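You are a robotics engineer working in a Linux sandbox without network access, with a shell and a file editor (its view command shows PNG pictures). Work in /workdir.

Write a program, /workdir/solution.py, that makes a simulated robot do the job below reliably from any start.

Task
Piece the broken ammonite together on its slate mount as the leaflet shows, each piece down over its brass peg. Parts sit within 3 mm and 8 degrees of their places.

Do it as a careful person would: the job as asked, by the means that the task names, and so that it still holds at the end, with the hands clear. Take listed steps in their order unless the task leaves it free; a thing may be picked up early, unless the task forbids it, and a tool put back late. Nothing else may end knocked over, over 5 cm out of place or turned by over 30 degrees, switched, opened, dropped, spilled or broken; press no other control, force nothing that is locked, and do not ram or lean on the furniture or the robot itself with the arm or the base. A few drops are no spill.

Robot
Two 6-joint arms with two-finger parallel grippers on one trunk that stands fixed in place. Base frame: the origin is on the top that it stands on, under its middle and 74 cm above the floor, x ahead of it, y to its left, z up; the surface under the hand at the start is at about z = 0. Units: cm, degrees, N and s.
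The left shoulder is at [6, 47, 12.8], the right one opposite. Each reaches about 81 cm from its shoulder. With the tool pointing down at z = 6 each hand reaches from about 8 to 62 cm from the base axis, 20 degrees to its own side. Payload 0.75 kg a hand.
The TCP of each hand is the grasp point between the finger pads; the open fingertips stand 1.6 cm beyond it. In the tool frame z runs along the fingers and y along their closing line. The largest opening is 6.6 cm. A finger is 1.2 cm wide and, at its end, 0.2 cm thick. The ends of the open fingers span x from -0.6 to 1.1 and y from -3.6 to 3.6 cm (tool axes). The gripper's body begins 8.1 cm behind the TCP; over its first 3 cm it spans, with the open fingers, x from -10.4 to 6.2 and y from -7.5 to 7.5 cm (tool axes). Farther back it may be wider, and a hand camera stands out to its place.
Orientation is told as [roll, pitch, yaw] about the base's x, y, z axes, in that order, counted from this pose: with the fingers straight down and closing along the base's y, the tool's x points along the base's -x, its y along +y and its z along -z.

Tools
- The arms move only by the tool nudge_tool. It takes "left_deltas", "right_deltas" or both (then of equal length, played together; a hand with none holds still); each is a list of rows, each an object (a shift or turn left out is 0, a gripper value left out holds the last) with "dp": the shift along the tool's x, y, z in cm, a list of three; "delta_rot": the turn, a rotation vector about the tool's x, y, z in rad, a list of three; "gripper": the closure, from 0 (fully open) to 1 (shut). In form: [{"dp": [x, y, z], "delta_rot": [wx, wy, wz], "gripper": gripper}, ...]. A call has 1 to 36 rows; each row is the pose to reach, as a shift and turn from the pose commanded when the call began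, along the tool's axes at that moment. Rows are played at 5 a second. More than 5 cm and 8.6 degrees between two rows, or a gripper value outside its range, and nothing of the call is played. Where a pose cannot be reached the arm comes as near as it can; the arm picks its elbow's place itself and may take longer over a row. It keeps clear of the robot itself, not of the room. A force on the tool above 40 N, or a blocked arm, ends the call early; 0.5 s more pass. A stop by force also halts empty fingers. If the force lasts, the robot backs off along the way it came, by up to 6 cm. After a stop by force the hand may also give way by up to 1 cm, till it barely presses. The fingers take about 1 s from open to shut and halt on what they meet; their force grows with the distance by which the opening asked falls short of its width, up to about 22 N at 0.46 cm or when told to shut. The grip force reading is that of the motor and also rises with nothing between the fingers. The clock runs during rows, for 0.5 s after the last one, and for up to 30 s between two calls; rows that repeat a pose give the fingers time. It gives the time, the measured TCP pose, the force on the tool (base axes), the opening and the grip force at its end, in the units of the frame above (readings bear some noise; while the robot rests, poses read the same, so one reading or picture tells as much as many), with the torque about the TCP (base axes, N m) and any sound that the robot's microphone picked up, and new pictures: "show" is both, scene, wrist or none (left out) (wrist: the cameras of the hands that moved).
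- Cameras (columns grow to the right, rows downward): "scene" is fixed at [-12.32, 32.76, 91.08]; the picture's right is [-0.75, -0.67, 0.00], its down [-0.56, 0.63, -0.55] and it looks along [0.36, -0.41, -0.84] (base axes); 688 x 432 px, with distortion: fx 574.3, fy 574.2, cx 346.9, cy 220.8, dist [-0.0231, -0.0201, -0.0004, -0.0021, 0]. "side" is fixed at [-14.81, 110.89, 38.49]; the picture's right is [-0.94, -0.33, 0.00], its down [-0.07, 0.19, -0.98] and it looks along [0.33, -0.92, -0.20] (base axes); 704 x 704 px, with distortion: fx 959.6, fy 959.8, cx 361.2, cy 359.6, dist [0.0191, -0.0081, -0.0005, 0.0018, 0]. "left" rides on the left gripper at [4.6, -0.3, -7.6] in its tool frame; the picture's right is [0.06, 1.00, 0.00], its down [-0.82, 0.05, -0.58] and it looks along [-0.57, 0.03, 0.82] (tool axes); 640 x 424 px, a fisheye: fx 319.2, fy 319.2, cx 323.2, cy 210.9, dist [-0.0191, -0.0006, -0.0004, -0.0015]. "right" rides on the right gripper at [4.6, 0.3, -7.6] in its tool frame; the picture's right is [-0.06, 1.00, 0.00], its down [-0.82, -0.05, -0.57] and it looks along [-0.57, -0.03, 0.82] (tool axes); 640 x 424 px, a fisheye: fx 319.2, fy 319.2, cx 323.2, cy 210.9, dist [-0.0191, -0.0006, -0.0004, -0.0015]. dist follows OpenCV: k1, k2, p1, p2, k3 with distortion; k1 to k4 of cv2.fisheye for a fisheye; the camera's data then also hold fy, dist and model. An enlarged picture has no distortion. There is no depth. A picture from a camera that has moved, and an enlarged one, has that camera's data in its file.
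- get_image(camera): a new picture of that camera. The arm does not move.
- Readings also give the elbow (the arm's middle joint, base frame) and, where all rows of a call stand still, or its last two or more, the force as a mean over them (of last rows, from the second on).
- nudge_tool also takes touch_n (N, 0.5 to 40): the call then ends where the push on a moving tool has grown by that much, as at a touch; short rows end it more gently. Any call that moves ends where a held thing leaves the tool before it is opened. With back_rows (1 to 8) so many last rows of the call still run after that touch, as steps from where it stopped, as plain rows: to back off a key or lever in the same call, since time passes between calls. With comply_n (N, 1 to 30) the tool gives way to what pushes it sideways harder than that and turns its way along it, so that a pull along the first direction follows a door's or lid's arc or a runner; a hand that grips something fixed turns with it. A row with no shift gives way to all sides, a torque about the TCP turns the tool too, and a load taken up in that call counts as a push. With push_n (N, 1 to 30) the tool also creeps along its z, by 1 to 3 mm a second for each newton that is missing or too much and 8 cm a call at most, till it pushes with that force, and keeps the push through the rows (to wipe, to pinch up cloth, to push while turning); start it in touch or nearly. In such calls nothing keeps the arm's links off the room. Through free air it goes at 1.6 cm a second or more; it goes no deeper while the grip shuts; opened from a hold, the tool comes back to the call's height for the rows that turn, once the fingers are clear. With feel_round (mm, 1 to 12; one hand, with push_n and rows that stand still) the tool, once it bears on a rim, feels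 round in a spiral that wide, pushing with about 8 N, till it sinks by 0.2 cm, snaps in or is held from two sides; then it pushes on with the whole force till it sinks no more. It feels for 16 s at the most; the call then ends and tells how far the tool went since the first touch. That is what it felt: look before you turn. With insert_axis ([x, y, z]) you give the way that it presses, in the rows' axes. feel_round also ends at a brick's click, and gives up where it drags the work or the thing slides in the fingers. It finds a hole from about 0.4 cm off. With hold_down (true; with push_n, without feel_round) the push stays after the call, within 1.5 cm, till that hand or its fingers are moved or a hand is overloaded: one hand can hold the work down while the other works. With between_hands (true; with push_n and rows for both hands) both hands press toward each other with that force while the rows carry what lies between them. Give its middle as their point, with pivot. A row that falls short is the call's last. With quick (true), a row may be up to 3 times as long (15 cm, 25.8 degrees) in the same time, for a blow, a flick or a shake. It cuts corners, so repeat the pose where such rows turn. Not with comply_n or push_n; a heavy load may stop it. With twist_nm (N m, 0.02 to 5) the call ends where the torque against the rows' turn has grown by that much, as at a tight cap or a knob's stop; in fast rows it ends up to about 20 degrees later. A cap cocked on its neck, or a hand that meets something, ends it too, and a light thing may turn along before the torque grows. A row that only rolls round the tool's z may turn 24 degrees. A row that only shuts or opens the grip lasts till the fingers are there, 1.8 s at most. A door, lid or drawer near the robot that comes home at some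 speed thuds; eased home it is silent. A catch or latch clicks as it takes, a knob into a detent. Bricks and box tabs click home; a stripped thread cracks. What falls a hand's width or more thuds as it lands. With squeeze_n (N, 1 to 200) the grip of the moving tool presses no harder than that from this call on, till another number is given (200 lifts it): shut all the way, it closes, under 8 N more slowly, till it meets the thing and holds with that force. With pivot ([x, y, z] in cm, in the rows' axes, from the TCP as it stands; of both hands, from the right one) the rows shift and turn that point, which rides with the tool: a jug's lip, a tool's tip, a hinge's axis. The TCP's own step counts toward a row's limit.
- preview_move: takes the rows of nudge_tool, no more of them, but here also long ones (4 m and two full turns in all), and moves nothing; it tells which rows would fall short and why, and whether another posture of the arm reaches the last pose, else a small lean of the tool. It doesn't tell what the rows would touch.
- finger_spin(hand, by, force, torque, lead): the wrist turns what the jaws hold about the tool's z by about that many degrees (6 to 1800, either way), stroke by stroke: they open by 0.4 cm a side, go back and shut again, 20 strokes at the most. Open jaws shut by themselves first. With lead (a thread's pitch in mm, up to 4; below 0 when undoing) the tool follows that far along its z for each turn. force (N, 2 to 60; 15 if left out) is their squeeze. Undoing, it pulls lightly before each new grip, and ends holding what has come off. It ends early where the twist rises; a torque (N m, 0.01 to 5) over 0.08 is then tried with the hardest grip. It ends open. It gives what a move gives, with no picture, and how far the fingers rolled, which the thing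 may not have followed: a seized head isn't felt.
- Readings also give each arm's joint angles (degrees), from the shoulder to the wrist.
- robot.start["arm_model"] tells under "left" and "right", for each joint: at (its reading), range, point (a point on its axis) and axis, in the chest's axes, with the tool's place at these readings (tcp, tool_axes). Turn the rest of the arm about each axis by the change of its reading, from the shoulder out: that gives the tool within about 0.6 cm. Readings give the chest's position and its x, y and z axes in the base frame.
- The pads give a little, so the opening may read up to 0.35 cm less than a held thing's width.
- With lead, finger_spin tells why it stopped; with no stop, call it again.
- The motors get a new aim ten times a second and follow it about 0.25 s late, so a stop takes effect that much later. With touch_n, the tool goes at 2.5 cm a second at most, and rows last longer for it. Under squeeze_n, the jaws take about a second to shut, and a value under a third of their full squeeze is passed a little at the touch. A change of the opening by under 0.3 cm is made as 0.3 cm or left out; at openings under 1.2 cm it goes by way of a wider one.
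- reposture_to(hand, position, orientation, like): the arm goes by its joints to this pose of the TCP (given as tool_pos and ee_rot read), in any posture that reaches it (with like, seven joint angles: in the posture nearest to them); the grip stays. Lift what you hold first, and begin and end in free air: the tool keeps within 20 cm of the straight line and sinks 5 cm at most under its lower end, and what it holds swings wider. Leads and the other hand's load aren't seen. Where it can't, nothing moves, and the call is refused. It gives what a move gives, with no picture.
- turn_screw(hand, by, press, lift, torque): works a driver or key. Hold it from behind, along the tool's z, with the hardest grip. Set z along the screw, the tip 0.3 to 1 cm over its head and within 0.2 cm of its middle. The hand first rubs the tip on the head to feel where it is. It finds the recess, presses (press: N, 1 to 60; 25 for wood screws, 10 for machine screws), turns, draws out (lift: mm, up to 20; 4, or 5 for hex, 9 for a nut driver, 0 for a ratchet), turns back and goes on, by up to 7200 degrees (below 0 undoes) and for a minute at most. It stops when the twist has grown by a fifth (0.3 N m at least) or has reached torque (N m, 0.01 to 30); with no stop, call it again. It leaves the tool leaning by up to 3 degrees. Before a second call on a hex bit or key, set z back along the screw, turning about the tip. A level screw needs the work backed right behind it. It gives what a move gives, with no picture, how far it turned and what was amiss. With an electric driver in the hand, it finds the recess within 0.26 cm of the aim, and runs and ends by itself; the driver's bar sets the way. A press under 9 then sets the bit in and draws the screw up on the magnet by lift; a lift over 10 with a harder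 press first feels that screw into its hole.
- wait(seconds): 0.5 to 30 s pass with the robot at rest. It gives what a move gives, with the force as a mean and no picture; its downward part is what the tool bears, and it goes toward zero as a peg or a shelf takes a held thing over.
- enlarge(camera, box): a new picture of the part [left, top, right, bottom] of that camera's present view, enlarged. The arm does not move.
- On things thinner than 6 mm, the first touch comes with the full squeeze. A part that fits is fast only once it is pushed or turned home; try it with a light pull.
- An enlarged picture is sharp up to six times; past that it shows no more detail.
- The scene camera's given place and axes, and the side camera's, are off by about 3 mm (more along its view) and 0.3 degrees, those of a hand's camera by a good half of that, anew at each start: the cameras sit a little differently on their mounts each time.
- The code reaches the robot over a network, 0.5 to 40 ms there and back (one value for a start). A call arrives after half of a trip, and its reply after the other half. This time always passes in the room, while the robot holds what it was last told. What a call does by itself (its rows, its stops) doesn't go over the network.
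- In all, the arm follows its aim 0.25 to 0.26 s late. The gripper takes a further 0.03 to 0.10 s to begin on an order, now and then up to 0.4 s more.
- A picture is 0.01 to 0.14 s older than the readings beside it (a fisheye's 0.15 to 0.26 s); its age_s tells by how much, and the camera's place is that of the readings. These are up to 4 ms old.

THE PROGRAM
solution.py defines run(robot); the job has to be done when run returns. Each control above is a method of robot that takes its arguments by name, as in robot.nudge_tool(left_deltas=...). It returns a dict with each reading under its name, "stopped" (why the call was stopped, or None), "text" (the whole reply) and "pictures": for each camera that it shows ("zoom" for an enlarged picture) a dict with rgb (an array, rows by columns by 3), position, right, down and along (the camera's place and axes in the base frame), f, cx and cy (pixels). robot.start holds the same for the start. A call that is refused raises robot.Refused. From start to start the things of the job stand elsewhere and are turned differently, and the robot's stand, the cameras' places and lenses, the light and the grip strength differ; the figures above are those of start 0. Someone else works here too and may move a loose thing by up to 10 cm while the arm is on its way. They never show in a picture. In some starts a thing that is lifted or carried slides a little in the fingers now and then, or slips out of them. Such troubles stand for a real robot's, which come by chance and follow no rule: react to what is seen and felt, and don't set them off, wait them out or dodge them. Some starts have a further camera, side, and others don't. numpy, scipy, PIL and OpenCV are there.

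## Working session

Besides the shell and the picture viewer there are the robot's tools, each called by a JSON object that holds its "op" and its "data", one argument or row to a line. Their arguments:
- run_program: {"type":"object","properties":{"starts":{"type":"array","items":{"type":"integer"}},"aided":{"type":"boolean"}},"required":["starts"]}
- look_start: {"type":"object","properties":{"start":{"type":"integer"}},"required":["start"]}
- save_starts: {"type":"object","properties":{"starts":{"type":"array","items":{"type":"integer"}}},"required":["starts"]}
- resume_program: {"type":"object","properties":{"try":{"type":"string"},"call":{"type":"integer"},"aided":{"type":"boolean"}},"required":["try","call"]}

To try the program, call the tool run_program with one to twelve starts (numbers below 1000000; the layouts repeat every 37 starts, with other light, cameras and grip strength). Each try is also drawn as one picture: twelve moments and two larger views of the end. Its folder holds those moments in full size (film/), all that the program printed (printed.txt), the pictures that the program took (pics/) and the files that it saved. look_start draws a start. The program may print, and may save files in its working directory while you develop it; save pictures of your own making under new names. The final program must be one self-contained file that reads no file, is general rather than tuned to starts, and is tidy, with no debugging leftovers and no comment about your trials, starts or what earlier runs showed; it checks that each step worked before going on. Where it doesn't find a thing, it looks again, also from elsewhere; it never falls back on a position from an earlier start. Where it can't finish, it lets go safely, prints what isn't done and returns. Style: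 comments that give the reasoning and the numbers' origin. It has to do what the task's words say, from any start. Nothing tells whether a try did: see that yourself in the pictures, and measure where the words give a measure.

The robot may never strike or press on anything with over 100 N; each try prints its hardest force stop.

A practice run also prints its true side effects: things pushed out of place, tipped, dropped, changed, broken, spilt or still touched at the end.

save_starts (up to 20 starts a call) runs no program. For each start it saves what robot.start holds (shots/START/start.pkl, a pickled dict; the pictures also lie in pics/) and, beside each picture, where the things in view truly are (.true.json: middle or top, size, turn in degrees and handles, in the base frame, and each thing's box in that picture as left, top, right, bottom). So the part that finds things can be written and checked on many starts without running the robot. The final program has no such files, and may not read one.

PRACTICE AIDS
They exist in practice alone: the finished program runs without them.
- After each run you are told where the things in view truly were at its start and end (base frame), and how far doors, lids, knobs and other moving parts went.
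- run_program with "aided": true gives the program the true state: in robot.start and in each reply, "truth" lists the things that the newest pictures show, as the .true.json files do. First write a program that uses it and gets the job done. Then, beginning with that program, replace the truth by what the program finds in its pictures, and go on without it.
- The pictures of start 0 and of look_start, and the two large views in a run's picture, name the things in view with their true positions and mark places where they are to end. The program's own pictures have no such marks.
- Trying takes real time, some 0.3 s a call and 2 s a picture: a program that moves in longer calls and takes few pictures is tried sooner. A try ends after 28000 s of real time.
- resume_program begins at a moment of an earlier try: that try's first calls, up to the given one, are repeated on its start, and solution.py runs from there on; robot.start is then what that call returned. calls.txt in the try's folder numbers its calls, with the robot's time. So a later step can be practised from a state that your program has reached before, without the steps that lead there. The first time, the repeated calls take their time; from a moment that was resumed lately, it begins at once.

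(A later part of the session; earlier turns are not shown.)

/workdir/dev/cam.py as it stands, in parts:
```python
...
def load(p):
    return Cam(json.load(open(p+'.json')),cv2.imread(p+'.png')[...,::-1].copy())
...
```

```bash
cd /workdir; cat src/b_vision.py; cat dev/lib.py dev/base.py dev/mont.py
```

```text
# -------------------------------------------------------------------------------------- seeing

class View:
    """A picture with its camera.  `clear` marks the pixels that nothing known is covering."""

    def __init__(self, picture):
        self.rgb = picture["rgb"].astype(np.float32)
        self.focal = np.array([picture["f"], picture.get("fy", picture["f"])])
        self.centre = np.array([picture["cx"], picture["cy"]])
        self.model, self.dist = picture.get("model"), picture.get("dist")
        axes = np.array([picture["right"], picture["down"], picture["along"]]).T
        self.pose = shift(*picture["position"]) @ turn(*Rotation.from_matrix(axes).as_rotvec())
        self.clear = np.zeros(self.rgb.shape[:2], bool)
        self.clear[4:-4, 4:-4] = True
        if self.model == "fisheye":     # its corners are black
            rows, columns = np.indices(self.clear.shape)
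            radius = np.hypot(columns - self.centre[0], rows - self.centre[1])
            self.clear &= radius < 0.52 * self.clear.shape[1]
        # Colour shares do not change with shading.  Warmth is about 0.14 on the shell, over 0.25
        # on its broken faces and on wood, and about 0 on slate, felt, the table and the fingers.
        red, green, blue = cv2.split(cv2.GaussianBlur(self.rgb, (0, 0), 0.8))
        total = red + green + blue + 30
        self.warmth, self.greenness = (red - blue) / total, (green - red) / total

    def project(self, points):
        x, y, z = np.moveaxis((points - self.pose[:3, 3]) @ self.pose[:3, :3], -1, 0)
        if self.model == "fisheye":
            off_axis = np.hypot(x, y) + 1e-9
            angle = np.minimum(np.arctan2(off_axis, z), 1.55)   # the polynomial folds back beyond
            scale = angle * np.polyval(np.r_[self.dist[::-1], 1], angle ** 2) / off_axis
        else:
            scale = 1 / np.maximum(z, 0.1)
        x, y = x * scale, y * scale
        if self.model == "radial":
            k1, k2, p1, p2, k3 = self.dist
            r2 = np.minimum(x * x + y * y, 1.5)
            gain = 1 + r2 * (k1 + r2 * (k2 + r2 * k3))
            x, y = (x * gain + 2 * p1 * x * y + p2 * (r2 + 2 * x * x),
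                    y * gain + 2 * p2 * x * y + p1 * (r2 + 2 * y * y))
        return np.stack([x, y], -1) * self.focal + self.centre

    def cover(self, bodies, margin=0):
        """The pixels that bodies (each given as rings) cover, widened by a margin in pixels."""
        mask = np.zeros(self.clear.shape, np.uint8)
        for rings in bodies:
            fill_rings(mask, self.project(rings))
        return cv2.dilate(mask, disc(margin)) > 0


def disc(radius):
    return cv2.getStructuringElement(cv2.MORPH_ELLIPSE, (2 * radius + 1, 2 * radius + 1))


def fill_rings(mask, pixels):
    fixed = np.round(np.clip(pixels, -5000, 5000) * 16).astype(np.int32)
    for i in range(len(fixed) - 1):
        cv2.fillConvexPoly(mask, cv2.convexHull(fixed[i:i + 2].reshape(-1, 2)), 1, cv2.LINE_8, 4)


def sample(image, pixels, method=cv2.INTER_LINEAR):
    pixels = pixels.astype(np.float32)
    return cv2.remap(image, pixels[..., 0], pixels[..., 1], method, borderMode=cv2.BORDER_REPLICATE)


def inside(mask, pixels):
    column, row = np.moveaxis(np.round(pixels).astype(int), -1, 0)
    within = (column >= 0) & (row >= 0) & (column < mask.shape[1]) & (row < mask.shape[0])
    return within & mask[row * within, column * within]


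def best_peaks(response, offsets, window):
    """Place and strength of the best peak in each row; near peaks count for more than far ones."""
    left, middle, right = response[:, :-2], response[:, 1:-1], response[:, 2:]
    offsets = np.broadcast_to(offsets, response.shape)
    nearness = np.exp(-(offsets[:, 1:-1] / window) ** 2) * (abs(offsets[:, 1:-1]) <= window)
    merit = np.where((middle >= left) & (middle > right), middle * nearness, 0)
    at = np.arange(len(merit)), merit.argmax(1)
    between = 0.5 * (left[at] - right[at]) / np.minimum(left[at] - 2 * middle[at] + right[at], -1e-9)
    place = offsets[:, 1:-1][at] + np.clip(between, -1, 1) * (offsets[:, 1] - offsets[:, 0])
    return place, np.where(merit[at] > 0, middle[at], 0)


def pixel_slopes(view, pose, points, normals):
    """How far the points move along their normals (pixels) for a small twist of their pose."""
    here = view.project(apply(pose, points))
    moved = np.array([apply(pose @ from_twist(step), points) for step in 1e-4 * np.eye(6)])
    return ((view.project(moved) - here) * normals).sum(-1).T / 1e-4


def robust_step(slopes, misses, scale, drift, spread):
    """The twist that best removes the misses, with the information that the misses hold.

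    Misses beyond `scale` pixels lose their weight.  `drift` is the twist from the expected pose
    to the present one, `spread` the standard deviation of each of its six parts.
    """
    step, prior = np.zeros(6), np.diag(np.asarray(spread, float) ** -2)
    for _ in range(4):
        weights = 1 / (scale ** 2 + (misses - slopes @ step) ** 2)
        information = slopes.T @ (slopes * weights[:, None])
        step = np.linalg.solve(information + prior, slopes.T @ (weights * misses) - prior @ drift)
    return step, information


def spread_of(cm, degrees):
    return np.r_[np.broadcast_to(cm, 3), np.broadcast_to(degrees, 3) * DEG]


def mount_bodies(mount, seated):
    """All that stands on the slate: the core, the pegs and the first `seated` pieces."""
    bodies = [CORE] + PEGS[seated:] + [apply(SEAT[k], ROUGH[k]) for k in range(seated)]
    return [apply(mount, rings) for rings in bodies]


class MountFit:
    """The mount's pose, fitted to the white outlines in one view.

    The pose may differ from the guess by about `spread`, taken about the point `anchor`.
    """

    def __init__(self, view, guess, seated, anchor, spread, windows=(8, 5, 3, 2)):
        self.anchor = shift(*anchor)
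        local = inv(self.anchor) @ guess
        points, ahead = apply(local, LINE_POINTS), apply(local, LINE_POINTS + 0.01 * LINE_ALONG)
        whiteness = view.rgb.min(2)
        pose, self.hits, self.share, self.information = self.anchor, 0, 0.0, np.zeros((6, 6))
        for window in windows:
            free = view.clear & ~view.cover(mount_bodies(pose @ local, seated), 3)
            pixels = view.project(apply(pose, points))
            seen = inside(free, pixels)
            self.expected = int(seen.sum())
            if self.expected < 5:
                self.hits, self.share = 0, 0.0
                break
            pixels = pixels[seen]
            along = view.project(apply(pose, ahead[seen])) - pixels
            normals = perpendicular(along)
            # Profiles across the lines are sampled at a quarter of each line's width.
            stride = np.maximum(0.5, 25 * norm(along) * LINE_WIDTH[seen])
            offsets = stride[:, None] * np.arange(-2 * window - 8, 2 * window + 9)
            profiles = sample(whiteness, pixels[:, None] + offsets[..., None] * normals[:, None])
            ridges = gaussian_filter1d(profiles, 1.6, 1) - gaussian_filter1d(profiles, 3.6, 1)
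            misses, strength = best_peaks(ridges, offsets, window)
            warmth = sample(view.warmth, (pixels + misses[:, None] * normals)[None])[0]
            found = (strength > 3) & (warmth < 0.08)
            slopes = pixel_slopes(view, pose, points[seen][found], normals[found])
            step, self.information = robust_step(slopes, misses[found], window / 5,
                                                 to_twist(inv(self.anchor) @ pose), spread)
            pose = pose @ from_twist(step)
            self.hits = int((abs(misses[found] - slopes @ step) < 0.8).sum())
            self.share = self.hits / self.expected
        self.pose = pose @ local
        self.good = self.hits >= 20 and self.share > 0.75


def find_mount(view, seated, spread):
    """Search a whole view for the outlines, at every turn.  Gives a good MountFit or None."""
    cell, corner, half = 0.25, np.array([-5.0, -55.0]), 56
    grid = np.stack(np.meshgrid(np.arange(300), np.arange(440)), -1) * cell + corner
    pixels = view.project(np.dstack([grid, np.full(grid.shape[:2], SLATE_TOP)]))
    thin = cv2.morphologyEx(view.rgb.min(2), cv2.MORPH_TOPHAT, disc(4))
    warm = view.warmth > 0.07
    lines = np.clip(thin / 40 - 0.3, 0, 1) * (cv2.dilate(warm.astype(np.uint8), disc(1)) == 0)
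    clear = inside(view.clear, pixels)
    lines = sample(cv2.GaussianBlur(lines, (0, 0), 1), pixels) * clear
    lines = cv2.GaussianBlur(lines, (0, 0), 1.2) - cv2.GaussianBlur(lines, (0, 0), 4)
    warm = sample(warm.astype(np.float32), pixels) * clear
    # The warm core has to stand inside the outlines; that rules out the leaflet's many lines.
    near_core = cv2.blur(warm, (45, 45))[half:-half, half:-half] > 0.05
    free = cKDTree(np.vstack([b.reshape(-1, 3) for b in mount_bodies(np.eye(4), seated)]))
    bare = LINE_POINTS[free.query(LINE_POINTS)[0] > 0.9] if seated else LINE_POINTS
    candidates = []
    for yaw in np.arange(0, 360, 5) * DEG:
        pattern = np.zeros((2 * half + 1, 2 * half + 1), np.float32)
        columns, rows = np.round(apply(turn(z=yaw), bare)[:, :2].T / cell + half).astype(int)
        pattern[rows, columns] = 1
        match = cv2.matchTemplate(lines, pattern, cv2.TM_CCORR) * near_core
        _, score, _, place = cv2.minMaxLoc(match)
        candidates.append((score, yaw, *((np.array(place) + half) * cell + corner)))
    fits = [MountFit(view, level_pose(x, y, SLATE_TOP, yaw), seated, (x, y, SLATE_TOP), spread,
                     (12, 12, 8, 8, 5, 3, 2)) for _, yaw, x, y in sorted(candidates)[-14:]]
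    return max((fit for fit in fits if fit.good), key=lambda fit: fit.hits * fit.share, default=None)


def contour_samples(view, k, pose):
    """Where a piece's edges should show: pixels, outward normals, points on the piece, and
    which of them lie on its silhouette (the others are the rims of its broken faces)."""
    rings = SHAPE[k]
    pixels = view.project(apply(pose, rings))
    origin = pixels.min((0, 1)) - 2
    size = (pixels.max((0, 1)) + 2 - origin).max()
    zoom = min(5, 700 / size)
    mask = np.zeros((int(size * zoom) + 2,) * 2, np.uint8)
    fill_rings(mask, (pixels - origin) * zoom)
    border = max(cv2.findContours(mask, cv2.RETR_EXTERNAL, cv2.CHAIN_APPROX_NONE)[0], key=len)
    border, stride = border[:, 0].astype(float), max(1, int(2.5 * zoom))
    normals = perpendicular(gaussian_filter1d(border, 4, 0, order=1, mode="wrap")[::stride])
    edge = gaussian_filter1d(border, 2, 0, mode="wrap")[::stride] / zoom + origin
    points = rings.reshape(-1, 3)[cKDTree(pixels.reshape(-1, 2)).query(edge)[1]]
    silhouette, outer = cKDTree(edge), len(edge)
    eye = apply(inv(pose), view.pose[:3, 3])
    for end, outward in ((0, -1), (-1, 1)):
        facing = outward * np.cross(rings[end, -1] - rings[end, 0], [0, 0, 1])
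        if facing @ (eye - rings[end, 0]) > 0:
            apart = silhouette.query(pixels[end, 1:-1])[0] > 5
            edge = np.r_[edge, pixels[end, 1:-1][apart]]
            normals = np.r_[normals, perpendicular(pixels[end, 2:] - pixels[end, :-2])[apart]]
            points = np.r_[points, rings[end, 1:-1][apart]]
    seen = inside(view.clear, edge)
    return edge[seen], normals[seen], points[seen], (np.arange(len(edge)) < outer)[seen]


def edge_misses(view, edge, normals, outer, window):
    """How far along its normal each edge really lies, and whether one was found."""
    offsets = np.arange(-window - 3, window + 3.01, 0.5)
    across = edge[:, None] + offsets[:, None] * normals[:, None]
    if window > 3:      # from afar only the end of the warm colour is safe; ribs would mislead
        warmth = np.clip(sample(view.warmth, across), 0.01, 0.09)
        misses, strength = best_peaks(-gaussian_filter1d(warmth, 2, 1, order=1), offsets, window)
        return misses, outer & (strength > 0.004)
    slope = gaussian_filter1d(sample(view.rgb, across, cv2.INTER_CUBIC), 1.5, 1, order=1)
    contrast = np.sqrt((slope ** 2).mean(2) + 2 * (slope[..., 0] - slope[..., 2]) ** 2)
    misses, strength = best_peaks(contrast, offsets, window)
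    return misses, strength > 2


def fit_piece(views, k, pose, spread, expected=None, windows=(10, 7, 5, 3, 2, 2)):
    """Fit piece k to its edges in the views.  Gives its pose and the share of edges that match."""
    expected = pose if expected is None else expected
    share = 0.0
    for window in windows:
        slopes, misses, count = [np.zeros((0, 6))], [np.zeros(0)], 0
        for view in views:
            edge, normals, points, outer = contour_samples(view, k, pose)
            if len(edge):
                miss, found = edge_misses(view, edge, normals, outer, window)
                slopes.append(pixel_slopes(view, pose, points[found], normals[found]))
                misses.append(miss[found])
                count += len(edge)
        if count < 20:
            return pose, 0.0
        slopes, misses = np.vstack(slopes), np.concatenate(misses)
        step, _ = robust_step(slopes, misses, window / 3, to_twist(inv(expected) @ pose), spread)
        pose = pose @ from_twist(step)
        share = (abs(misses - slopes @ step) < 0.9).sum() / count
    return pose, share


import glob, json, pickle, sys, os, time
for _f in sorted(glob.glob('/workdir/src/[a-z]_*.py')): exec(compile(open(_f).read(),_f,'exec'))
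from mont import mont
np.set_printoptions(precision=2,suppress=True,linewidth=190)
def loadv(p):
    p=p[:-4] if p.endswith('.png') else p
    d=json.load(open(p+'.json')); d['rgb']=cv2.imread(p+'.png')[...,::-1].copy()
    if 'dist' in d: d['dist']=np.array(d['dist'])
    return View(d)
def truth(i,cam='scene'): return json.load(open(f'/workdir/shots/{i}/pics/000_{cam}.true.json'))['things']
def bgr(v): return v.rgb[...,::-1].astype(np.uint8).copy()
def drawp(v,k,pose,size=400,pad=15):
    C=contour_samples(v,k,pose)[0]; A=v.project(apply(pose,SHAPE[k])).reshape(-1,2); lo=np.clip(A.min(0)-pad,0,[600,400]).astype(int); hi=np.maximum((A.max(0)+pad).astype(int),lo+20)
    f=size/(hi-lo).max(); im=cv2.resize(bgr(v)[lo[1]:hi[1],lo[0]:hi[0]],None,fx=f,fy=f,interpolation=cv2.INTER_CUBIC)
    for a in C: cv2.circle(im,tuple(map(int,((a-lo+.5)*f).round())),1,(255,0,255),-1)
    return im
import numpy as np, cv2, pickle, time
from scipy.spatial.transform import Rotation as Rot
DOWN=np.diag([-1.,1,-1])
def T(R=None,p=(0,0,0)):
    M=np.eye(4)
    if R is not None: M[:3,:3]=R
    M[:3,3]=p; return M
def inv(M): return T(M[:3,:3].T,-M[:3,:3].T@M[:3,3])
def rv(v): return Rot.from_rotvec(v).as_matrix()
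def lg(R): return Rot.from_matrix(R).as_rotvec()
def rpy(a): return Rot.from_euler('xyz',a,degrees=True).as_matrix()@DOWN
def P(x,y,z,r=0,p=0,yw=0): return T(rpy([r,p,yw]),[x,y,z])
def rd(r,h): return T(rpy(r[h+'_ee_rot']),r[h+'_tool_pos'])
class Rec:
    def __init__(s,robot):
        s.robot=robot; s.start=robot.start; s.Refused=robot.Refused; s.log=[]; s.tag=None
        s.last=robot.start; s.add('start',{},robot.start)
    def add(s,n,kw,r):
        d=dict(r); d['pictures']={c:{k:v for k,v in p.items() if k!='rgb'} for c,p in (r.get('pictures') or {}).items()}
        s.log.append((n,kw,d,s.tag)); s.tag=None
        if 'left_tool_pos' in r: s.last=r
    def __getattr__(s,n):
        def f(**kw):
            r=getattr(s.robot,n)(**kw); s.add(n,kw,r); return r
        return f
    def save(s): pickle.dump(s.log,open('log.pkl','wb'))
class Hand:
    def __init__(s,rb,h): s.rb=rb; s.h=h; s.cmd=rd(rb.start,h)
    def rep(s,x,y,z,r=0,p=0,yw=0):
        o=s.rb.reposture_to(hand=s.h,position=[x,y,z],orientation=[r,p,yw]); s.cmd=P(x,y,z,r,p,yw); return o
    def go(s,G,step=3.0,hold=0,grip=None,**kw):
        D=inv(s.cmd)@G; w=lg(D[:3,:3]); d=D[:3,3]
        n=int(max(1,np.ceil(np.linalg.norm(d)/step),np.ceil(np.linalg.norm(w)/0.14)))
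        rows=[{'dp':(d*k/n).tolist(),'delta_rot':(w*k/n).tolist()} for k in list(range(1,n+1))+[n]*hold]
        if grip is not None:
            for r in rows: r['gripper']=grip
        s.rb.tag=('cmd',s.h,G.copy())
        o=s.rb.nudge_tool(**{s.h+'_deltas':rows},**kw); s.cmd=G.copy()
        if o['stopped']: print('STOP',o['text'])
        return o
import sys, cv2, numpy as np
def mont(ims, cols, out, scale=1.0, labels=None):
    ims=[cv2.imread(i) if isinstance(i,str) else i for i in ims]
    ims=[cv2.resize(i,None,fx=scale,fy=scale,interpolation=cv2.INTER_AREA if scale<1 else cv2.INTER_CUBIC) for i in ims]
    h=max(i.shape[0] for i in ims); w=max(i.shape[1] for i in ims)
    rows=(len(ims)+cols-1)//cols
    M=np.zeros((rows*h,cols*w,3),np.uint8)
    for k,i in enumerate(ims):
        r,c=divmod(k,cols); M[r*h:r*h+i.shape[0],c*w:c*w+i.shape[1]]=i
        if labels: cv2.putText(M,str(labels[k]),(c*w+3,r*h+14),0,0.5,(0,255,255),1)
    cv2.imwrite(out,M)
if __name__=='__main__':
    out,cols,scale=sys.argv[1],int(sys.argv[2]),float(sys.argv[3])
    fs=sys.argv[4:]
    mont(fs,cols,out,scale,[f[-28:] for f in fs])
```

View /workdir/start0/pics/000_scene.png

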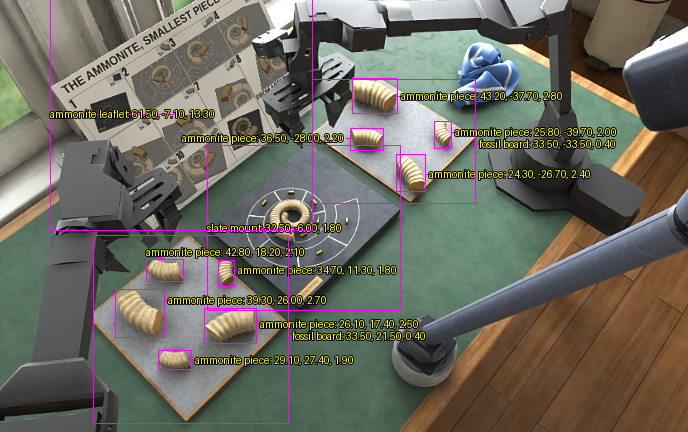

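View /workdir/start0/pics/000_right.png

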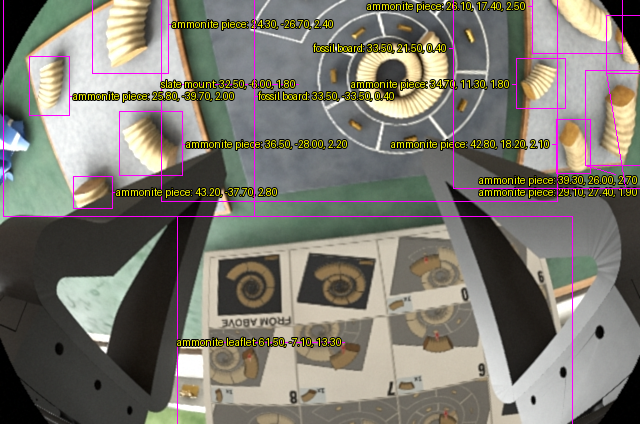

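```bash
cd /workdir; cat dev/kin.py dev/cam.py; cat dev/fitp2.py; cat solution.py; ls runs/003_start0/pics runs/004_start0/pics | grep png | tr '\n' ' '; ls runs/005_start0/pics | grep png | tr '\n' ' '
```

```text
from cam import *
np.set_printoptions(precision=2,suppress=True,linewidth=190)
IDX=[0,1,3,4,5,6]
class Kin:
    def __init__(s,m,chest=(0,0,12.8)):
        s.at=np.radians(np.array(m['at'])[IDX]); s.p=np.array(m['point'])[IDX]+chest; a=np.array(m['axis'])[IDX]; s.a=a/np.linalg.norm(a,axis=1)[:,None]
        u,_,v=np.linalg.svd(np.array(m['tool_axes']).T); s.T0=T(u@v,np.array(m['tcp'])+chest)
    def fk(s,q,jac=False):
        M=np.eye(4); ax=[];pt=[]
        for i in range(6):
            ax.append(M[:3,:3]@s.a[i]); pt.append(ap(M,s.p[i]))
            R=rv(s.a[i]*(q[i]-s.at[i])); M=M@T(R,s.p[i]-R@s.p[i])
        M=M@s.T0
        if not jac: return M
        ax=np.array(ax); return M,np.vstack([np.cross(ax,M[:3,3]-np.array(pt)).T,ax.T])
    def ik(s,G,q):
        q=np.array(q,float)
        for _ in range(30):
            M,J=s.fk(q,True); e=np.r_[G[:3,3]-M[:3,3],lg(G[:3,:3]@M[:3,:3].T)]
            d=np.linalg.lstsq(J,e,rcond=1e-6)[0]; q+=d*min(1,.3/(abs(d).max()+1e-12))
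            if abs(d).max()<1e-7: break
        return q
def qr(r,h): return np.radians(np.array(r[h+'_joint angles'])[IDX])
import numpy as np, cv2, json
from base import *
class Cam:
    def __init__(s,d,rgb=None):
        s.d=d; s.rgb=rgb; s.f=d['f']; s.fy=d.get('fy',d['f']); s.cx=d['cx']; s.cy=d['cy']; s.model=d.get('model'); s.k=np.array(d.get('dist',[0]*5))
        R=np.array([d['right'],d['down'],d['along']]).T; u,_,v=np.linalg.svd(R)
        s.T=T(u@v,d['position'])
    def pc(s,X):
        if s.model=='fisheye':
            r=np.hypot(X[...,0],X[...,1])+1e-12; th=np.arctan2(r,X[...,2]); t2=th*th; k=s.k
            g=th*(1+t2*(k[0]+t2*(k[1]+t2*(k[2]+t2*k[3]))))/r
            x=X[...,0]*g; y=X[...,1]*g
        else:
            x=X[...,0]/X[...,2]; y=X[...,1]/X[...,2]
            if s.model=='radial':
                k=s.k; r2=x*x+y*y; g=1+r2*(k[0]+r2*(k[1]+r2*k[4]))
                x,y=x*g+2*k[2]*x*y+k[3]*(r2+2*x*x), y*g+k[2]*(r2+2*y*y)+2*k[3]*x*y
        return np.stack([s.f*x+s.cx,s.fy*y+s.cy],-1)
    def pw(s,X,Tc=None):
        Tc=s.T if Tc is None else Tc
        return s.pc((X-Tc[:3,3])@Tc[:3,:3])
def load(p):
    return Cam(json.load(open(p+'.json')),cv2.imread(p+'.png')[...,::-1].copy())
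def ap(M,X): return X@M[:3,:3].T+M[:3,3]
def ex(v): return T(rv(v[3:6]),v[:3])
def samp(im,uv):
    from scipy.ndimage import map_coordinates
    return map_coordinates(im,[uv[...,1],uv[...,0]],order=1,mode='constant',cval=np.nan)
from fitp import *
def feats(c,CP,V,step=3):
    C,n,idx,dd=sil(c,CP,V,step); uv=c.pc(ap(CP,V)); eye=inv(CP)[:3,3]; nt,nf=V.shape[:2]; kind=np.zeros(len(C))
    tree=cKDTree(C)
    for i,j in ((0,1),(nt-1,nt-2)):
        nn=np.cross(V[i,-1]-V[i,0],[0,0,1]); nn*=np.sign(nn@(V[i].mean(0)-V[j].mean(0)))
        if nn@(eye-V[i,0])>0:
            p=uv[i,1:-1]; d=uv[i,2:]-uv[i,:-2]; m=np.c_[-d[:,1],d[:,0]]; m/=np.linalg.norm(m,axis=1)[:,None]; keep=tree.query(p)[0]>5
            C=np.r_[C,p[keep]]; n=np.r_[n,m[keep]]; idx=np.r_[idx,(i*nf+np.arange(1,nf-1))[keep]]; dd=np.r_[dd,0*p[keep]]; kind=np.r_[kind,np.ones(keep.sum())]
    return C,n,idx,dd,kind
def edges(c,C,n,w,kind):
    s=np.arange(-w-3,w+3.01,.5); uv=(C[:,None]+s[None,:,None]*n[:,None]).astype(np.float32)
    pr=cv2.remap(c.rgb.astype(np.float32),uv[...,0],uv[...,1],cv2.INTER_CUBIC)
    G=gf(pr,1.5,1,order=1); y=G[...,2]-G[...,0]; g=np.sqrt((G**2).mean(2)+2*y*y); j=6+np.argmax(np.minimum(g[:,6:-6],5+g[:,6:-6]/2)*np.exp(-1*(s[6:-6]/w)**2)*(g[:,6:-6]>=g[:,5:-7])*(g[:,6:-6]>=g[:,7:-5]),1); i=np.arange(len(C))
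    a,b,d=g[i,j-1],g[i,j],g[i,j+1]; ok=(b>2)&(b>=a)&(b>=d)&(pr[i,j+6].max(1)>c.dark)&(pr[i,j-6].max(1)>c.dark)
    return ok,s[j]+.25*(a-d)/np.minimum(a-2*b+d,-1e-6)
def gn(f,x,sc,pr,n=3):
    for _ in range(n):
        r=f(x); J=np.array([(f(x+1e-4*e)-r)/1e-4 for e in np.eye(len(x))]).T; w=1/(1+(r/sc)**2)/sc**2
        x=x-np.linalg.solve(J.T@(J*w[:,None])+np.diag(1/pr**2),J.T@(w*r))
    return x
s=np.array([1,3.2,.84,1.86,.09,0.005,.12,0,-.2,.4,0,0,0,0,0,0]); k=5
d='../runs/005_start0/pics/'; log=pickle.load(open('../runs/005_start0/log.pkl','rb'))
K=Kin(log[0][2]['arm_model']['right']); off=np.radians([-.75,-.8,1,2.08,-.93,4.6])
W=[K.fk(qr(r,'right')+off) for n,kw,r,t in log if n=='wait']
TP=T(np.diag([-1.,1,-1])@rv([0,0,.05]),[0.0,0,2.5])
HE=T(np.array([[-0.06,1,0],[-.82,-.05,-.57],[-.57,-.03,.82]]).T,[4.6,.3,-7.6]); u,_,v=np.linalg.svd(HE[:3,:3]); HE[:3,:3]=u@v
cams=[]
for i,f in enumerate(['109_zoom','112_zoom','116_zoom','120_zoom','123_zoom','127_zoom','101_right','104_zoom','100_right','099_right','097_right']):
    c=load(d+f); c.dark=60 if i in(0,1,2,6,7) else 0
    c.CP=T(p=[-.15,.35,0])@inv(c.T)@W[i]@TP if i<6 else inv(HE)@T(p=[0,-.5*(i>7),[0,0,0,2.6,5.1][i-6]])@TP
    V=rings(k,s)
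    for w in (15,15,8,8,5,5,3,3):
        C,n,idx,dd,kind=feats(c,c.CP,V); ok,o=edges(c,C,n,w,kind); X=V.reshape(-1,3)[idx]
        c.CP=c.CP@ex(gn(lambda v:(((c.pc(ap(c.CP@ex(v),X))+dd-C)*n).sum(1)-o)[ok],np.zeros(6),w/4,np.array([.2,.2,.2,.03,.03,.03])))
    cams.append(c)
bias=np.zeros(2)
for it in range(24):
    V=rings(k,s); ms=[]
    for c in cams:
        C,n,idx,dd,kind=feats(c,c.CP,V,3); ms.append((C,n,idx,dd,kind)+edges(c,C,n,4,kind))
    def res(x,split=False):
        V=rings(k,x[:16]).reshape(-1,3)
        o=[(((c.pc(ap(c.CP@ex(x[18+6*i:24+6*i]),V[idx]))+dd-C)*n).sum(1)-o+(1-kind)*x[16+(c.model=='fisheye')])[ok] for i,(c,(C,n,idx,dd,kind,ok,o)) in enumerate(zip(cams,ms))]
        return o if split else np.concatenate(o)
    pr=np.full(18+6*len(cams),.3)
    x=gn(res,np.r_[s,bias,np.zeros(6*len(cams))],.5,pr,2); s=x[:16]; bias=x[16:18]
    for i,c in enumerate(cams): c.CP=c.CP@ex(x[18+6*i:24+6*i])
    if it%6==5: print(x[:18],[round(float(np.median(abs(a))),2) for a in res(x,True)])
for i,c in enumerate(cams): print(c.CP[:3,3]-(inv(c.T)@W[i]@TP)[:3,3] if i<6 else (HE@c.CP)[:3,3], np.degrees(lg((inv(W[i])@c.T@c.CP if i<6 else HE@c.CP)[:3,:3]@DOWN)))
c=cams[3]
for p in np.array([[485,272],[353,268],[484,323],[352,319]])/1.7+[39.8,169.8]: print(least_squares(lambda v:c.pc(ap(c.CP,np.r_[v,0]))-p,[0,0]).x)
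mont([draw(c,c.CP,rings(k,s)) for c in cams[:8]],4,'v/a.png')
import numpy as np, cv2, pickle, time
from scipy.spatial.transform import Rotation as Rot
DOWN=np.diag([-1.,1,-1])
def T(R=None,p=(0,0,0)):
    M=np.eye(4)
    if R is not None: M[:3,:3]=R
    M[:3,3]=p; return M
def inv(M): return T(M[:3,:3].T,-M[:3,:3].T@M[:3,3])
def rv(v): return Rot.from_rotvec(v).as_matrix()
def lg(R): return Rot.from_matrix(R).as_rotvec()
def rpy(a): return Rot.from_euler('xyz',a,degrees=True).as_matrix()@DOWN
def P(x,y,z,r=0,p=0,yw=0): return T(rpy([r,p,yw]),[x,y,z])
def rd(r,h): return T(rpy(r[h+'_ee_rot']),r[h+'_tool_pos'])
class Rec:
    def __init__(s,robot):
        s.robot=robot; s.start=robot.start; s.Refused=robot.Refused; s.log=[]; s.tag=None
        s.last=robot.start; s.add('start',{},robot.start)
    def add(s,n,kw,r):
        d=dict(r); d['pictures']={c:{k:v for k,v in p.items() if k!='rgb'} for c,p in (r.get('pictures') or {}).items()}
        s.log.append((n,kw,d,s.tag)); s.tag=None
        if 'left_tool_pos' in r: s.last=r
    def __getattr__(s,n):
        def f(**kw):
            r=getattr(s.robot,n)(**kw); s.add(n,kw,r); return r
        return f
    def save(s): pickle.dump(s.log,open('log.pkl','wb'))
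class Hand:
    def __init__(s,rb,h): s.rb=rb; s.h=h; s.cmd=rd(rb.start,h)
    def rep(s,x,y,z,r=0,p=0,yw=0):
        o=s.rb.reposture_to(hand=s.h,position=[x,y,z],orientation=[r,p,yw]); s.cmd=P(x,y,z,r,p,yw); return o
    def go(s,G,step=3.0,hold=0,grip=None,**kw):
        D=inv(s.cmd)@G; w=lg(D[:3,:3]); d=D[:3,3]
        n=int(max(1,np.ceil(np.linalg.norm(d)/step),np.ceil(np.linalg.norm(w)/0.14)))
        rows=[{'dp':(d*k/n).tolist(),'delta_rot':(w*k/n).tolist()} for k in list(range(1,n+1))+[n]*hold]
        if grip is not None:
            for r in rows: r['gripper']=grip
        s.rb.tag=('cmd',s.h,G.copy())
        o=s.rb.nudge_tool(**{s.h+'_deltas':rows},**kw); s.cmd=G.copy()
        if o['stopped']: print('STOP',o['text'])
        return o
def ap(M,X): return X@M[:3,:3].T+M[:3,3]
np.set_printoptions(precision=2,suppress=True,linewidth=190)
IDX=[0,1,3,4,5,6]
class Kin:
    def __init__(s,m,chest=(0,0,12.8)):
        s.at=np.radians(np.array(m['at'])[IDX]); s.p=np.array(m['point'])[IDX]+chest; a=np.array(m['axis'])[IDX]; s.a=a/np.linalg.norm(a,axis=1)[:,None]
        u,_,v=np.linalg.svd(np.array(m['tool_axes']).T); s.T0=T(u@v,np.array(m['tcp'])+chest)
    def fk(s,q,jac=False):
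        M=np.eye(4); ax=[];pt=[]
        for i in range(6):
            ax.append(M[:3,:3]@s.a[i]); pt.append(ap(M,s.p[i]))
            R=rv(s.a[i]*(q[i]-s.at[i])); M=M@T(R,s.p[i]-R@s.p[i])
        M=M@s.T0
        if not jac: return M
        ax=np.array(ax); return M,np.vstack([np.cross(ax,M[:3,3]-np.array(pt)).T,ax.T])
    def ik(s,G,q):
        q=np.array(q,float)
        for _ in range(30):
            M,J=s.fk(q,True); e=np.r_[G[:3,3]-M[:3,3],lg(G[:3,:3]@M[:3,:3].T)]
            d=np.linalg.lstsq(J,e,rcond=1e-6)[0]; q+=d*min(1,.3/(abs(d).max()+1e-12))
            if abs(d).max()<1e-7: break
        return q
def qr(r,h): return np.radians(np.array(r[h+'_joint angles'])[IDX])
def run(robot):
    rb=Rec(robot)
    try:
        L=Hand(rb,'left'); R=Hand(rb,'right')
        L.rep(30,35,22); R.rep(30,-30,22)
        K=Kin(robot.start['arm_model']['right'])
        for pose in (P(32,-3,11),P(25,-30,11)):
            o=R.go(pose,hold=2); q0=K.ik(pose,qr(o,'right'))
            amp=np.radians([0.1,0.3,0.2,0.2,0.2,0.2])
            for k in list(range(1,9))+list(range(7,-9,-1))+list(range(-7,9)):
                R.go(K.fk(q0+amp*k))
        R.go(P(24.3,-26.7,9,0,0,-8),hold=3,show='wrist')
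        R.go(P(24.5,-26.6,6,0,0,-8),step=1,hold=3,show='wrist')
        print(R.go(P(24.5,-26.6,3.4,0,0,-8),step=1,hold=3,show='wrist')['text'])
        print(R.go(R.cmd,grip=1,hold=3,show='wrist')['text'])
        print(R.go(P(24.5,-26.6,12,0,0,-8),hold=3,show='wrist')['text'])
        rb.enlarge(camera='right',box=[150,0,500,350])
        c=robot.start['pictures']['side']
        for a in [(30,-5,22,0,0,20),(30,-5,22,0,0,110),(30,-5,22,0,0,-70),(30,5,25,95,0,20),(30,5,25,70,0,20),(30,5,25,95,0,0)]:
            R.rep(*a); o=rb.wait(seconds=.5); X=ap(rd(o,'right'),np.array([0,0,1.]))-c['position']
            u=c['cx']+c['f']*(X@c['right'])/(X@c['along']); v=c['cy']+c['f']*(X@c['down'])/(X@c['along'])
            if a[5]==20 and a[3]==0: L.rep(25,65,22)
            rb.enlarge(camera='side',box=[u-50,v-50,u+50,v+50])
    finally: rb.save()
000_left.png 000_right.png 000_scene.png 000_side.png 001_scene.png 002_zoom.png 003_zoom.png 004_zoom.png 005_zoom.png 006_zoom.png 007_zoom.png 000_left.png 000_right.png 000_scene.png 000_side.png 004_zoom.png 005_zoom.png 006_zoom.png 007_zoom.png 008_zoom.png 009_zoom.png 010_zoom.png 011_zoom.png 012_zoom.png 016_right.png 019_right.png 023_right.png 026_right.png 030_right.png 034_right.png 037_right.png 041_right.png 045_right.png 048_right.png 052_right.png 056_right.png 059_right.png 063_right.png 066_right.png 070_right.png 071_zoom.png 000_left.png 000_right.png 000_scene.png 000_side.png 097_right.png 099_right.png 100_right.png 101_right.png 103_right.png 104_zoom.png 109_zoom.png 112_zoom.png 116_zoom.png 120_zoom.png 123_zoom.png 127_zoom.png 
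```

```bash
cd /workdir; python dev/mont.py dev/v/a.png 3 0.7 runs/005_start0/pics/{097_right,100_right,101_right,104_zoom,109_zoom,120_zoom}.png; python dev/mont.py dev/v/b.png 3 0.7 runs/003_start0/pics/00{4,5,6}_zoom.png runs/004_start0/pics/{071_zoom,070_right,030_right}.png
```

```text
(no output)
```

View /workdir/dev/v/a.png

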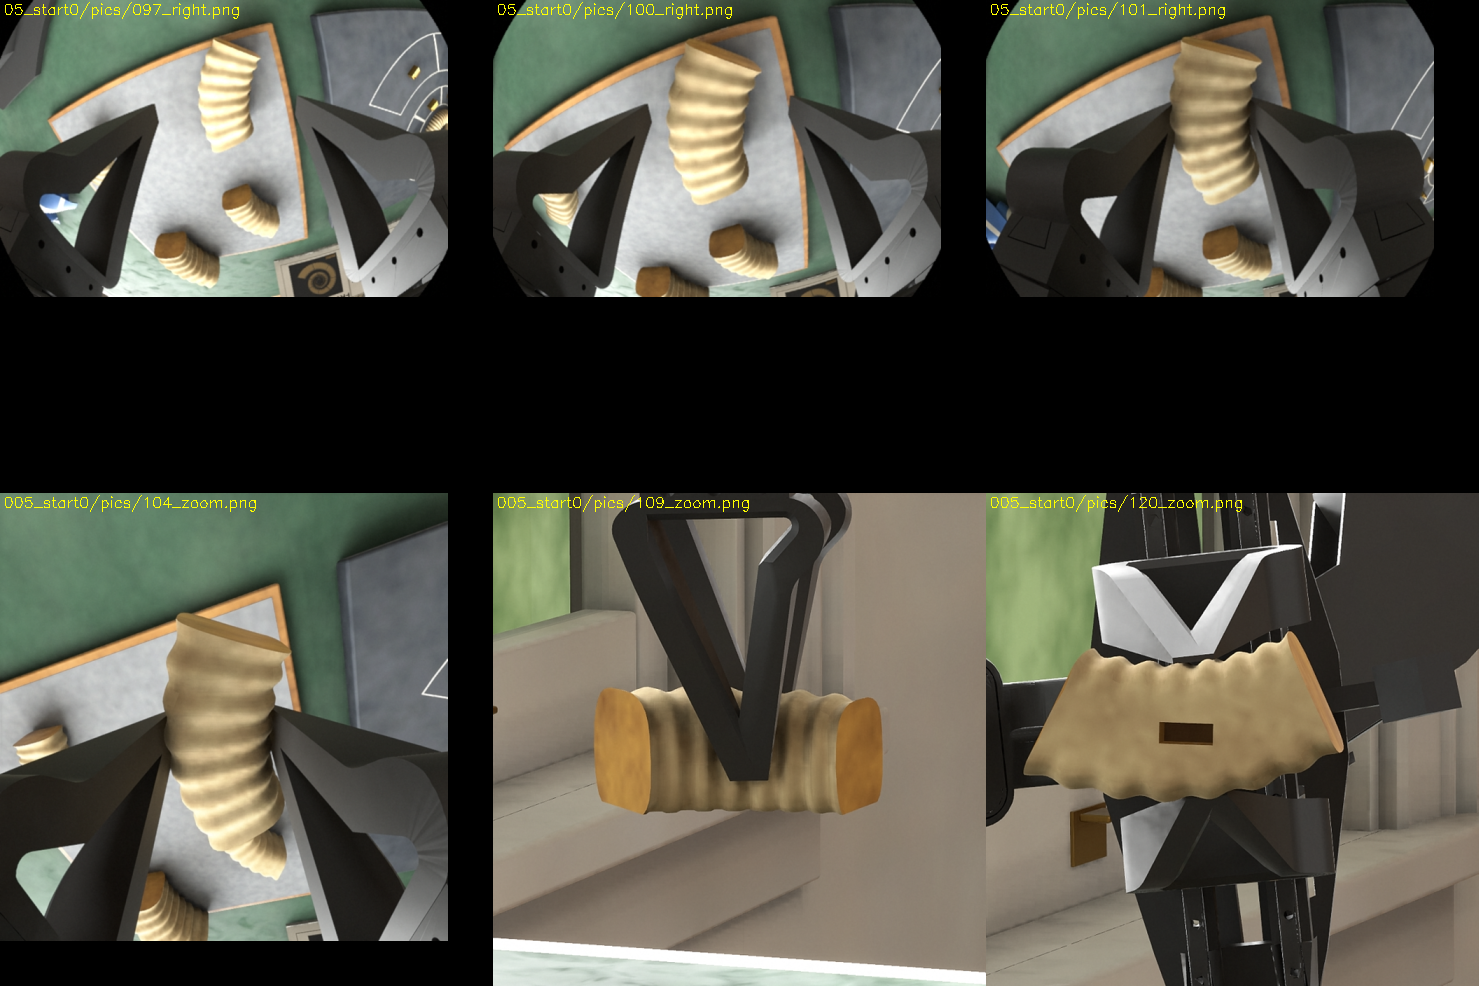

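View /workdir/dev/v/b.png

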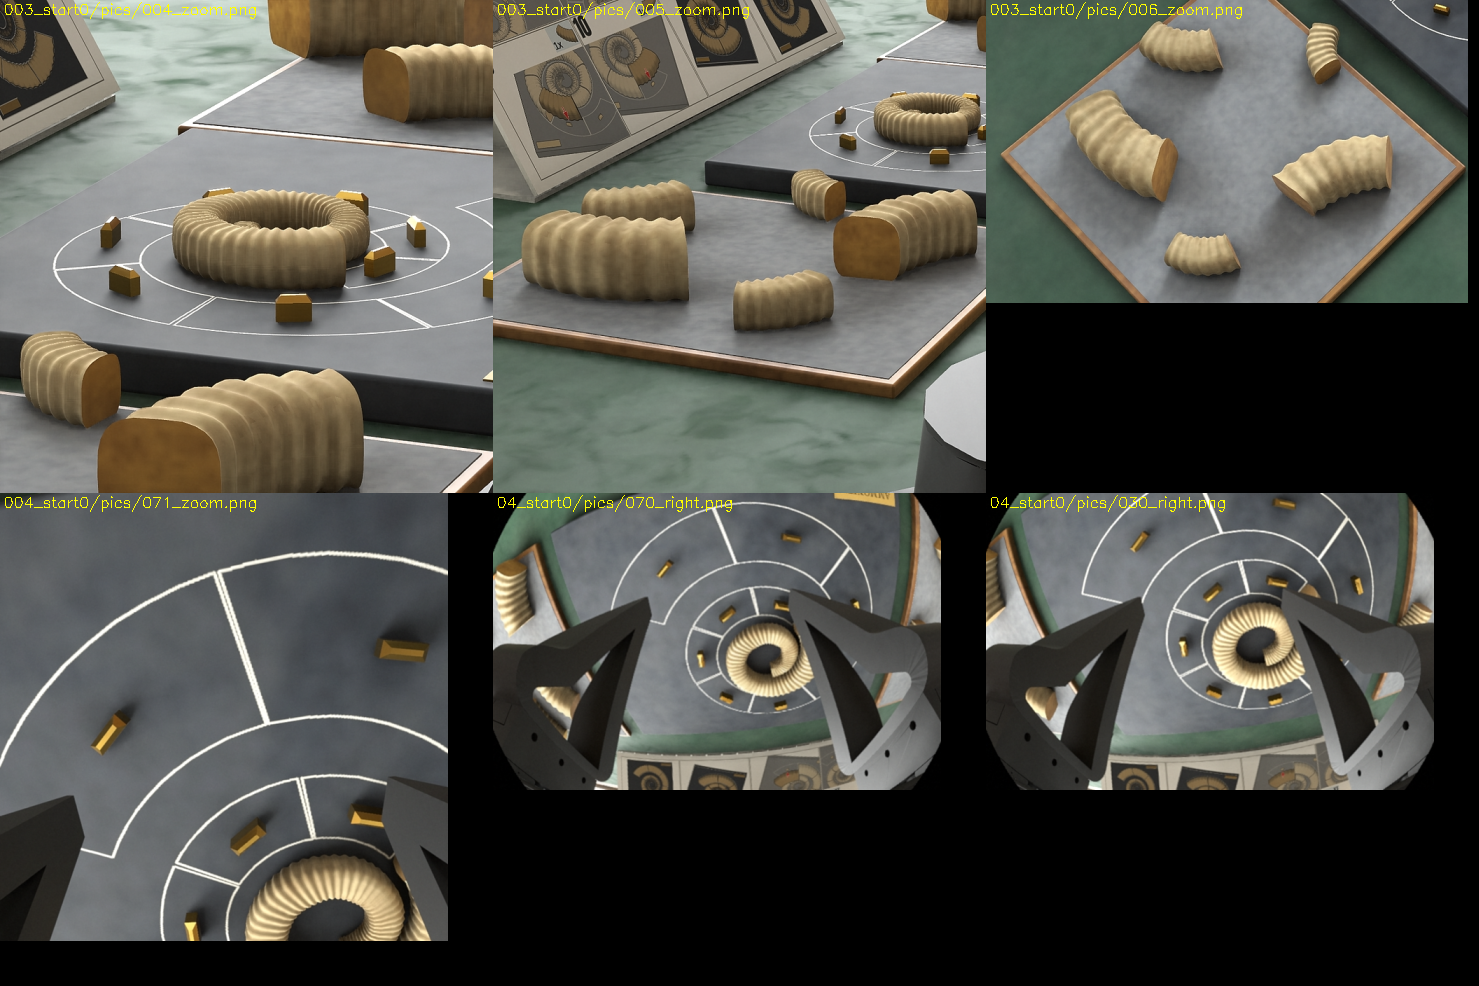

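```bash
cd /workdir/dev; cat > t1.py <<'E'
from lib import *
for i in (0,1,8):
    s=pickle.load(open(f'../shots/{i}/start.pkl','rb'))
    if i==0: print(s.keys()); print({k:(v if k!='rgb' else v.shape) for k,v in s['pictures']['right'].items()})
    for h in ('left','right'):
        m=s['arm_model'][h]
        if i<2 and h=='right':
            for k,v in m.items(): print(k,v)
    print(s['chest position'],s['chest axes'], s['left_tool_pos'], s['right_tool_pos'])
log=pickle.load(open('../runs/005_start0/log.pkl','rb'))
for n,kw,r,t in log[100:104]: print(n, r['text']); print(list(r.keys()))
E
python t1.py
```

```text
dict_keys(['stopped', 'text', 'time_s', 'left_tool_pos', 'left_ee_rot', 'left_wrist_force', 'left_wrist_torque', 'left_grip_width', 'left_finger_force', 'left_joint angles', 'left_elbow', 'right_tool_pos', 'right_ee_rot', 'right_wrist_force', 'right_wrist_torque', 'right_grip_width', 'right_finger_force', 'right_joint angles', 'right_elbow', 'chest position', 'chest axes', 'pictures', 'arm_model'])
{'position': array([ 29.14, -10.65,  29.01]), 'right': array([ 0.06,  1.  , -0.01]), 'down': array([ 0.82, -0.04,  0.57]), 'along': array([ 0.57, -0.04, -0.82]), 'f': 319.2, 'cx': 323.2, 'cy': 210.9, 'fy': 319.2, 'dist': array([-0.02, -0.  , -0.  , -0.  ]), 'model': 'fisheye', 'age_s': 0.162, 'rgb': (424, 640, 3)}
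at [52.46, 19.79, 0.0, 65.61, -0.06, 95.28, 52.36]
range [[-175.0, 175.0], [-104.0, 70.0], [0.0, 0.0], [2.0, 178.0], [-175.0, 175.0], [-105.0, 126.0], [-175.0, 175.0]]
point [[6.0, -47.0, -4.8], [6.0, -47.0, 0.0], [6.0, -47.0, 0.0], [15.6, -34.5, 26.21], [27.75, -18.69, 27.82], [33.82, -10.79, 28.62], [33.76, -10.9, 18.15]]
axis [[0.0, 0.0, 1.0], [-0.7929, 0.6093, 0.0], [0.0, 0.0, 0.0], [-0.7929, 0.6093, 0.0], [0.6073, 0.7904, 0.0802], [-0.7929, 0.6094, -0.0011], [-0.0064, -0.0101, -0.9999]]
slides [False, False, False, False, False, False, False]
tcp [33.7, -10.99, 8.65]
tool_axes [[-1.0, -0.0008, 0.0056], [-0.0009, 0.9999, -0.0101], [-0.0056, -0.0101, -0.9999]]
[-0.01, 0.01, 12.78] [[1.0, 0.0004, 0.0], [-0.0004, 1.0, 0.0], [0.0, 0.0, 1.0]] [35.8, 21.66, 21.53] [33.7, -10.99, 21.45]
at [54.05, 27.91, 0.0, 52.86, -0.05, 99.96, 53.98]
range [[-175.0, 175.0], [-104.0, 70.0], [0.0, 0.0], [2.0, 178.0], [-175.0, 175.0], [-105.0, 126.0], [-175.0, 175.0]]
point [[6.0, -47.0, -4.8], [6.0, -47.0, 0.0], [6.0, -47.0, 0.0], [17.33, -31.37, 23.73], [28.92, -15.39, 26.94], [34.72, -7.4, 28.54], [34.65, -7.52, 18.07]]
axis [[0.0, 0.0, 1.0], [-0.8095, 0.5871, 0.0], [0.0, 0.0, 0.0], [-0.8095, 0.5871, 0.0], [0.5795, 0.799, 0.1605], [-0.8094, 0.5872, -0.0008], [-0.0068, -0.0108, -0.9999]]
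slides [False, False, False, False, False, False, False]
tcp [34.59, -7.62, 8.57]
tool_axes [[-1.0, -0.0002, 0.006], [-0.0003, 0.9999, -0.0108], [-0.006, -0.0108, -0.9999]]
[-0.0, -0.01, 12.8] [[1.0, 0.0, 0.0], [0.0, 1.0, 0.0], [0.0, 0.0, 1.0]] [36.42, 20.63, 21.49] [34.58, -7.61, 21.36]
[-0.02, -0.0, 12.79] [[1.0, 0.0, 0.0], [0.0, 1.0, 0.0], [0.0, 0.0, 1.0]] [36.53, 47.77, 31.37] [28.99, -0.49, 21.4]
enlarge 7.04 times; it has an f, cx and cy of its own
['stopped', 'text', '7.04 times; it has an f, cx and cy of its own', 'truth', 'pictures']
reposture_to time_s: 92.0
left_tool_pos: [25.17, 65.07, 21.34]
left_ee_rot: [-1.0, 0.8, 0.1]
left_wrist_force: [2.0, 1.2, -0.4]
left_wrist_torque: [0.07, -0.09, 0.07]
left_grip_width: 6.6
left_finger_force: 0.0
left_joint angles: [-43.4, -17.1, 0.0, 110.8, 0.1, 87.6, -43.3]
left_elbow: [3.7, 44.81, 43.16]
right_tool_pos: [29.74, 5.12, 24.32]
right_ee_rot: [94.3, 0.4, 20.6]
right_wrist_force: [-0.5, -0.1, 0.8]
right_wrist_torque: [0.04, -0.02, 0.18]
right_grip_width: 3.15
right_finger_force: 22.2
right_joint angles: [47.4, 27.0, 0.0, 90.9, 107.3, 68.7, -31.9]
right_elbow: [18.79, -33.09, 36.79]
chest position: [-0.01, 0.01, 12.78]
chest axes: [[1.0, 0.0, 0.0], [0.0, 1.0, 0.0], [0.0, 0.0, 1.0]]
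['stopped', 'text', 'time_s', 'left_tool_pos', 'left_ee_rot', 'left_wrist_force', 'left_wrist_torque', 'left_grip_width', 'left_finger_force', 'left_joint angles', 'left_elbow', 'right_tool_pos', 'right_ee_rot', 'right_wrist_force', 'right_wrist_torque', 'right_grip_width', 'right_finger_force', 'right_joint angles', 'right_elbow', 'chest position', 'chest axes', 'truth', 'pictures']
wait time_s: 93.0
left_tool_pos: [25.16, 65.07, 21.34]
left_ee_rot: [-1.0, 0.8, 0.2]
left_wrist_force: [2.9, 2.4, -0.4]
left_mean force: [2.33, 1.72, -0.14]
left_wrist_torque: [0.08, -0.09, -0.01]
left_grip_width: 6.6
left_finger_force: 0.0
left_joint angles: [-43.4, -17.2, 0.0, 110.8, 0.1, 87.7, -43.3]
left_elbow: [3.7, 44.81, 43.16]
right_tool_pos: [29.76, 5.11, 24.27]
right_ee_rot: [94.3, 0.4, 20.5]
right_wrist_force: [1.5, 0.9, 0.6]
right_mean force: [0.73, 0.51, 0.63]
right_wrist_torque: [0.03, 0.0, 0.19]
right_grip_width: 3.15
right_finger_force: 21.8
right_joint angles: [47.4, 27.0, 0.0, 91.0, 107.3, 68.7, -31.9]
right_elbow: [18.79, -33.09, 36.79]
chest position: [-0.01, 0.01, 12.78]
chest axes: [[1.0, 0.0, 0.0], [0.0, 1.0, 0.0], [0.0, 0.0, 1.0]]
['stopped', 'text', 'time_s', 'left_tool_pos', 'left_ee_rot', 'left_wrist_force', 'left_mean force', 'left_wrist_torque', 'left_grip_width', 'left_finger_force', 'left_joint angles', 'left_elbow', 'right_tool_pos', 'right_ee_rot', 'right_wrist_force', 'right_mean force', 'right_wrist_torque', 'right_grip_width', 'right_finger_force', 'right_joint angles', 'right_elbow', 'chest position', 'chest axes', 'truth', 'pictures']
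enlarge 7.04 times; it has an f, cx and cy of its own
['stopped', 'text', '7.04 times; it has an f, cx and cy of its own', 'truth', 'pictures']
```

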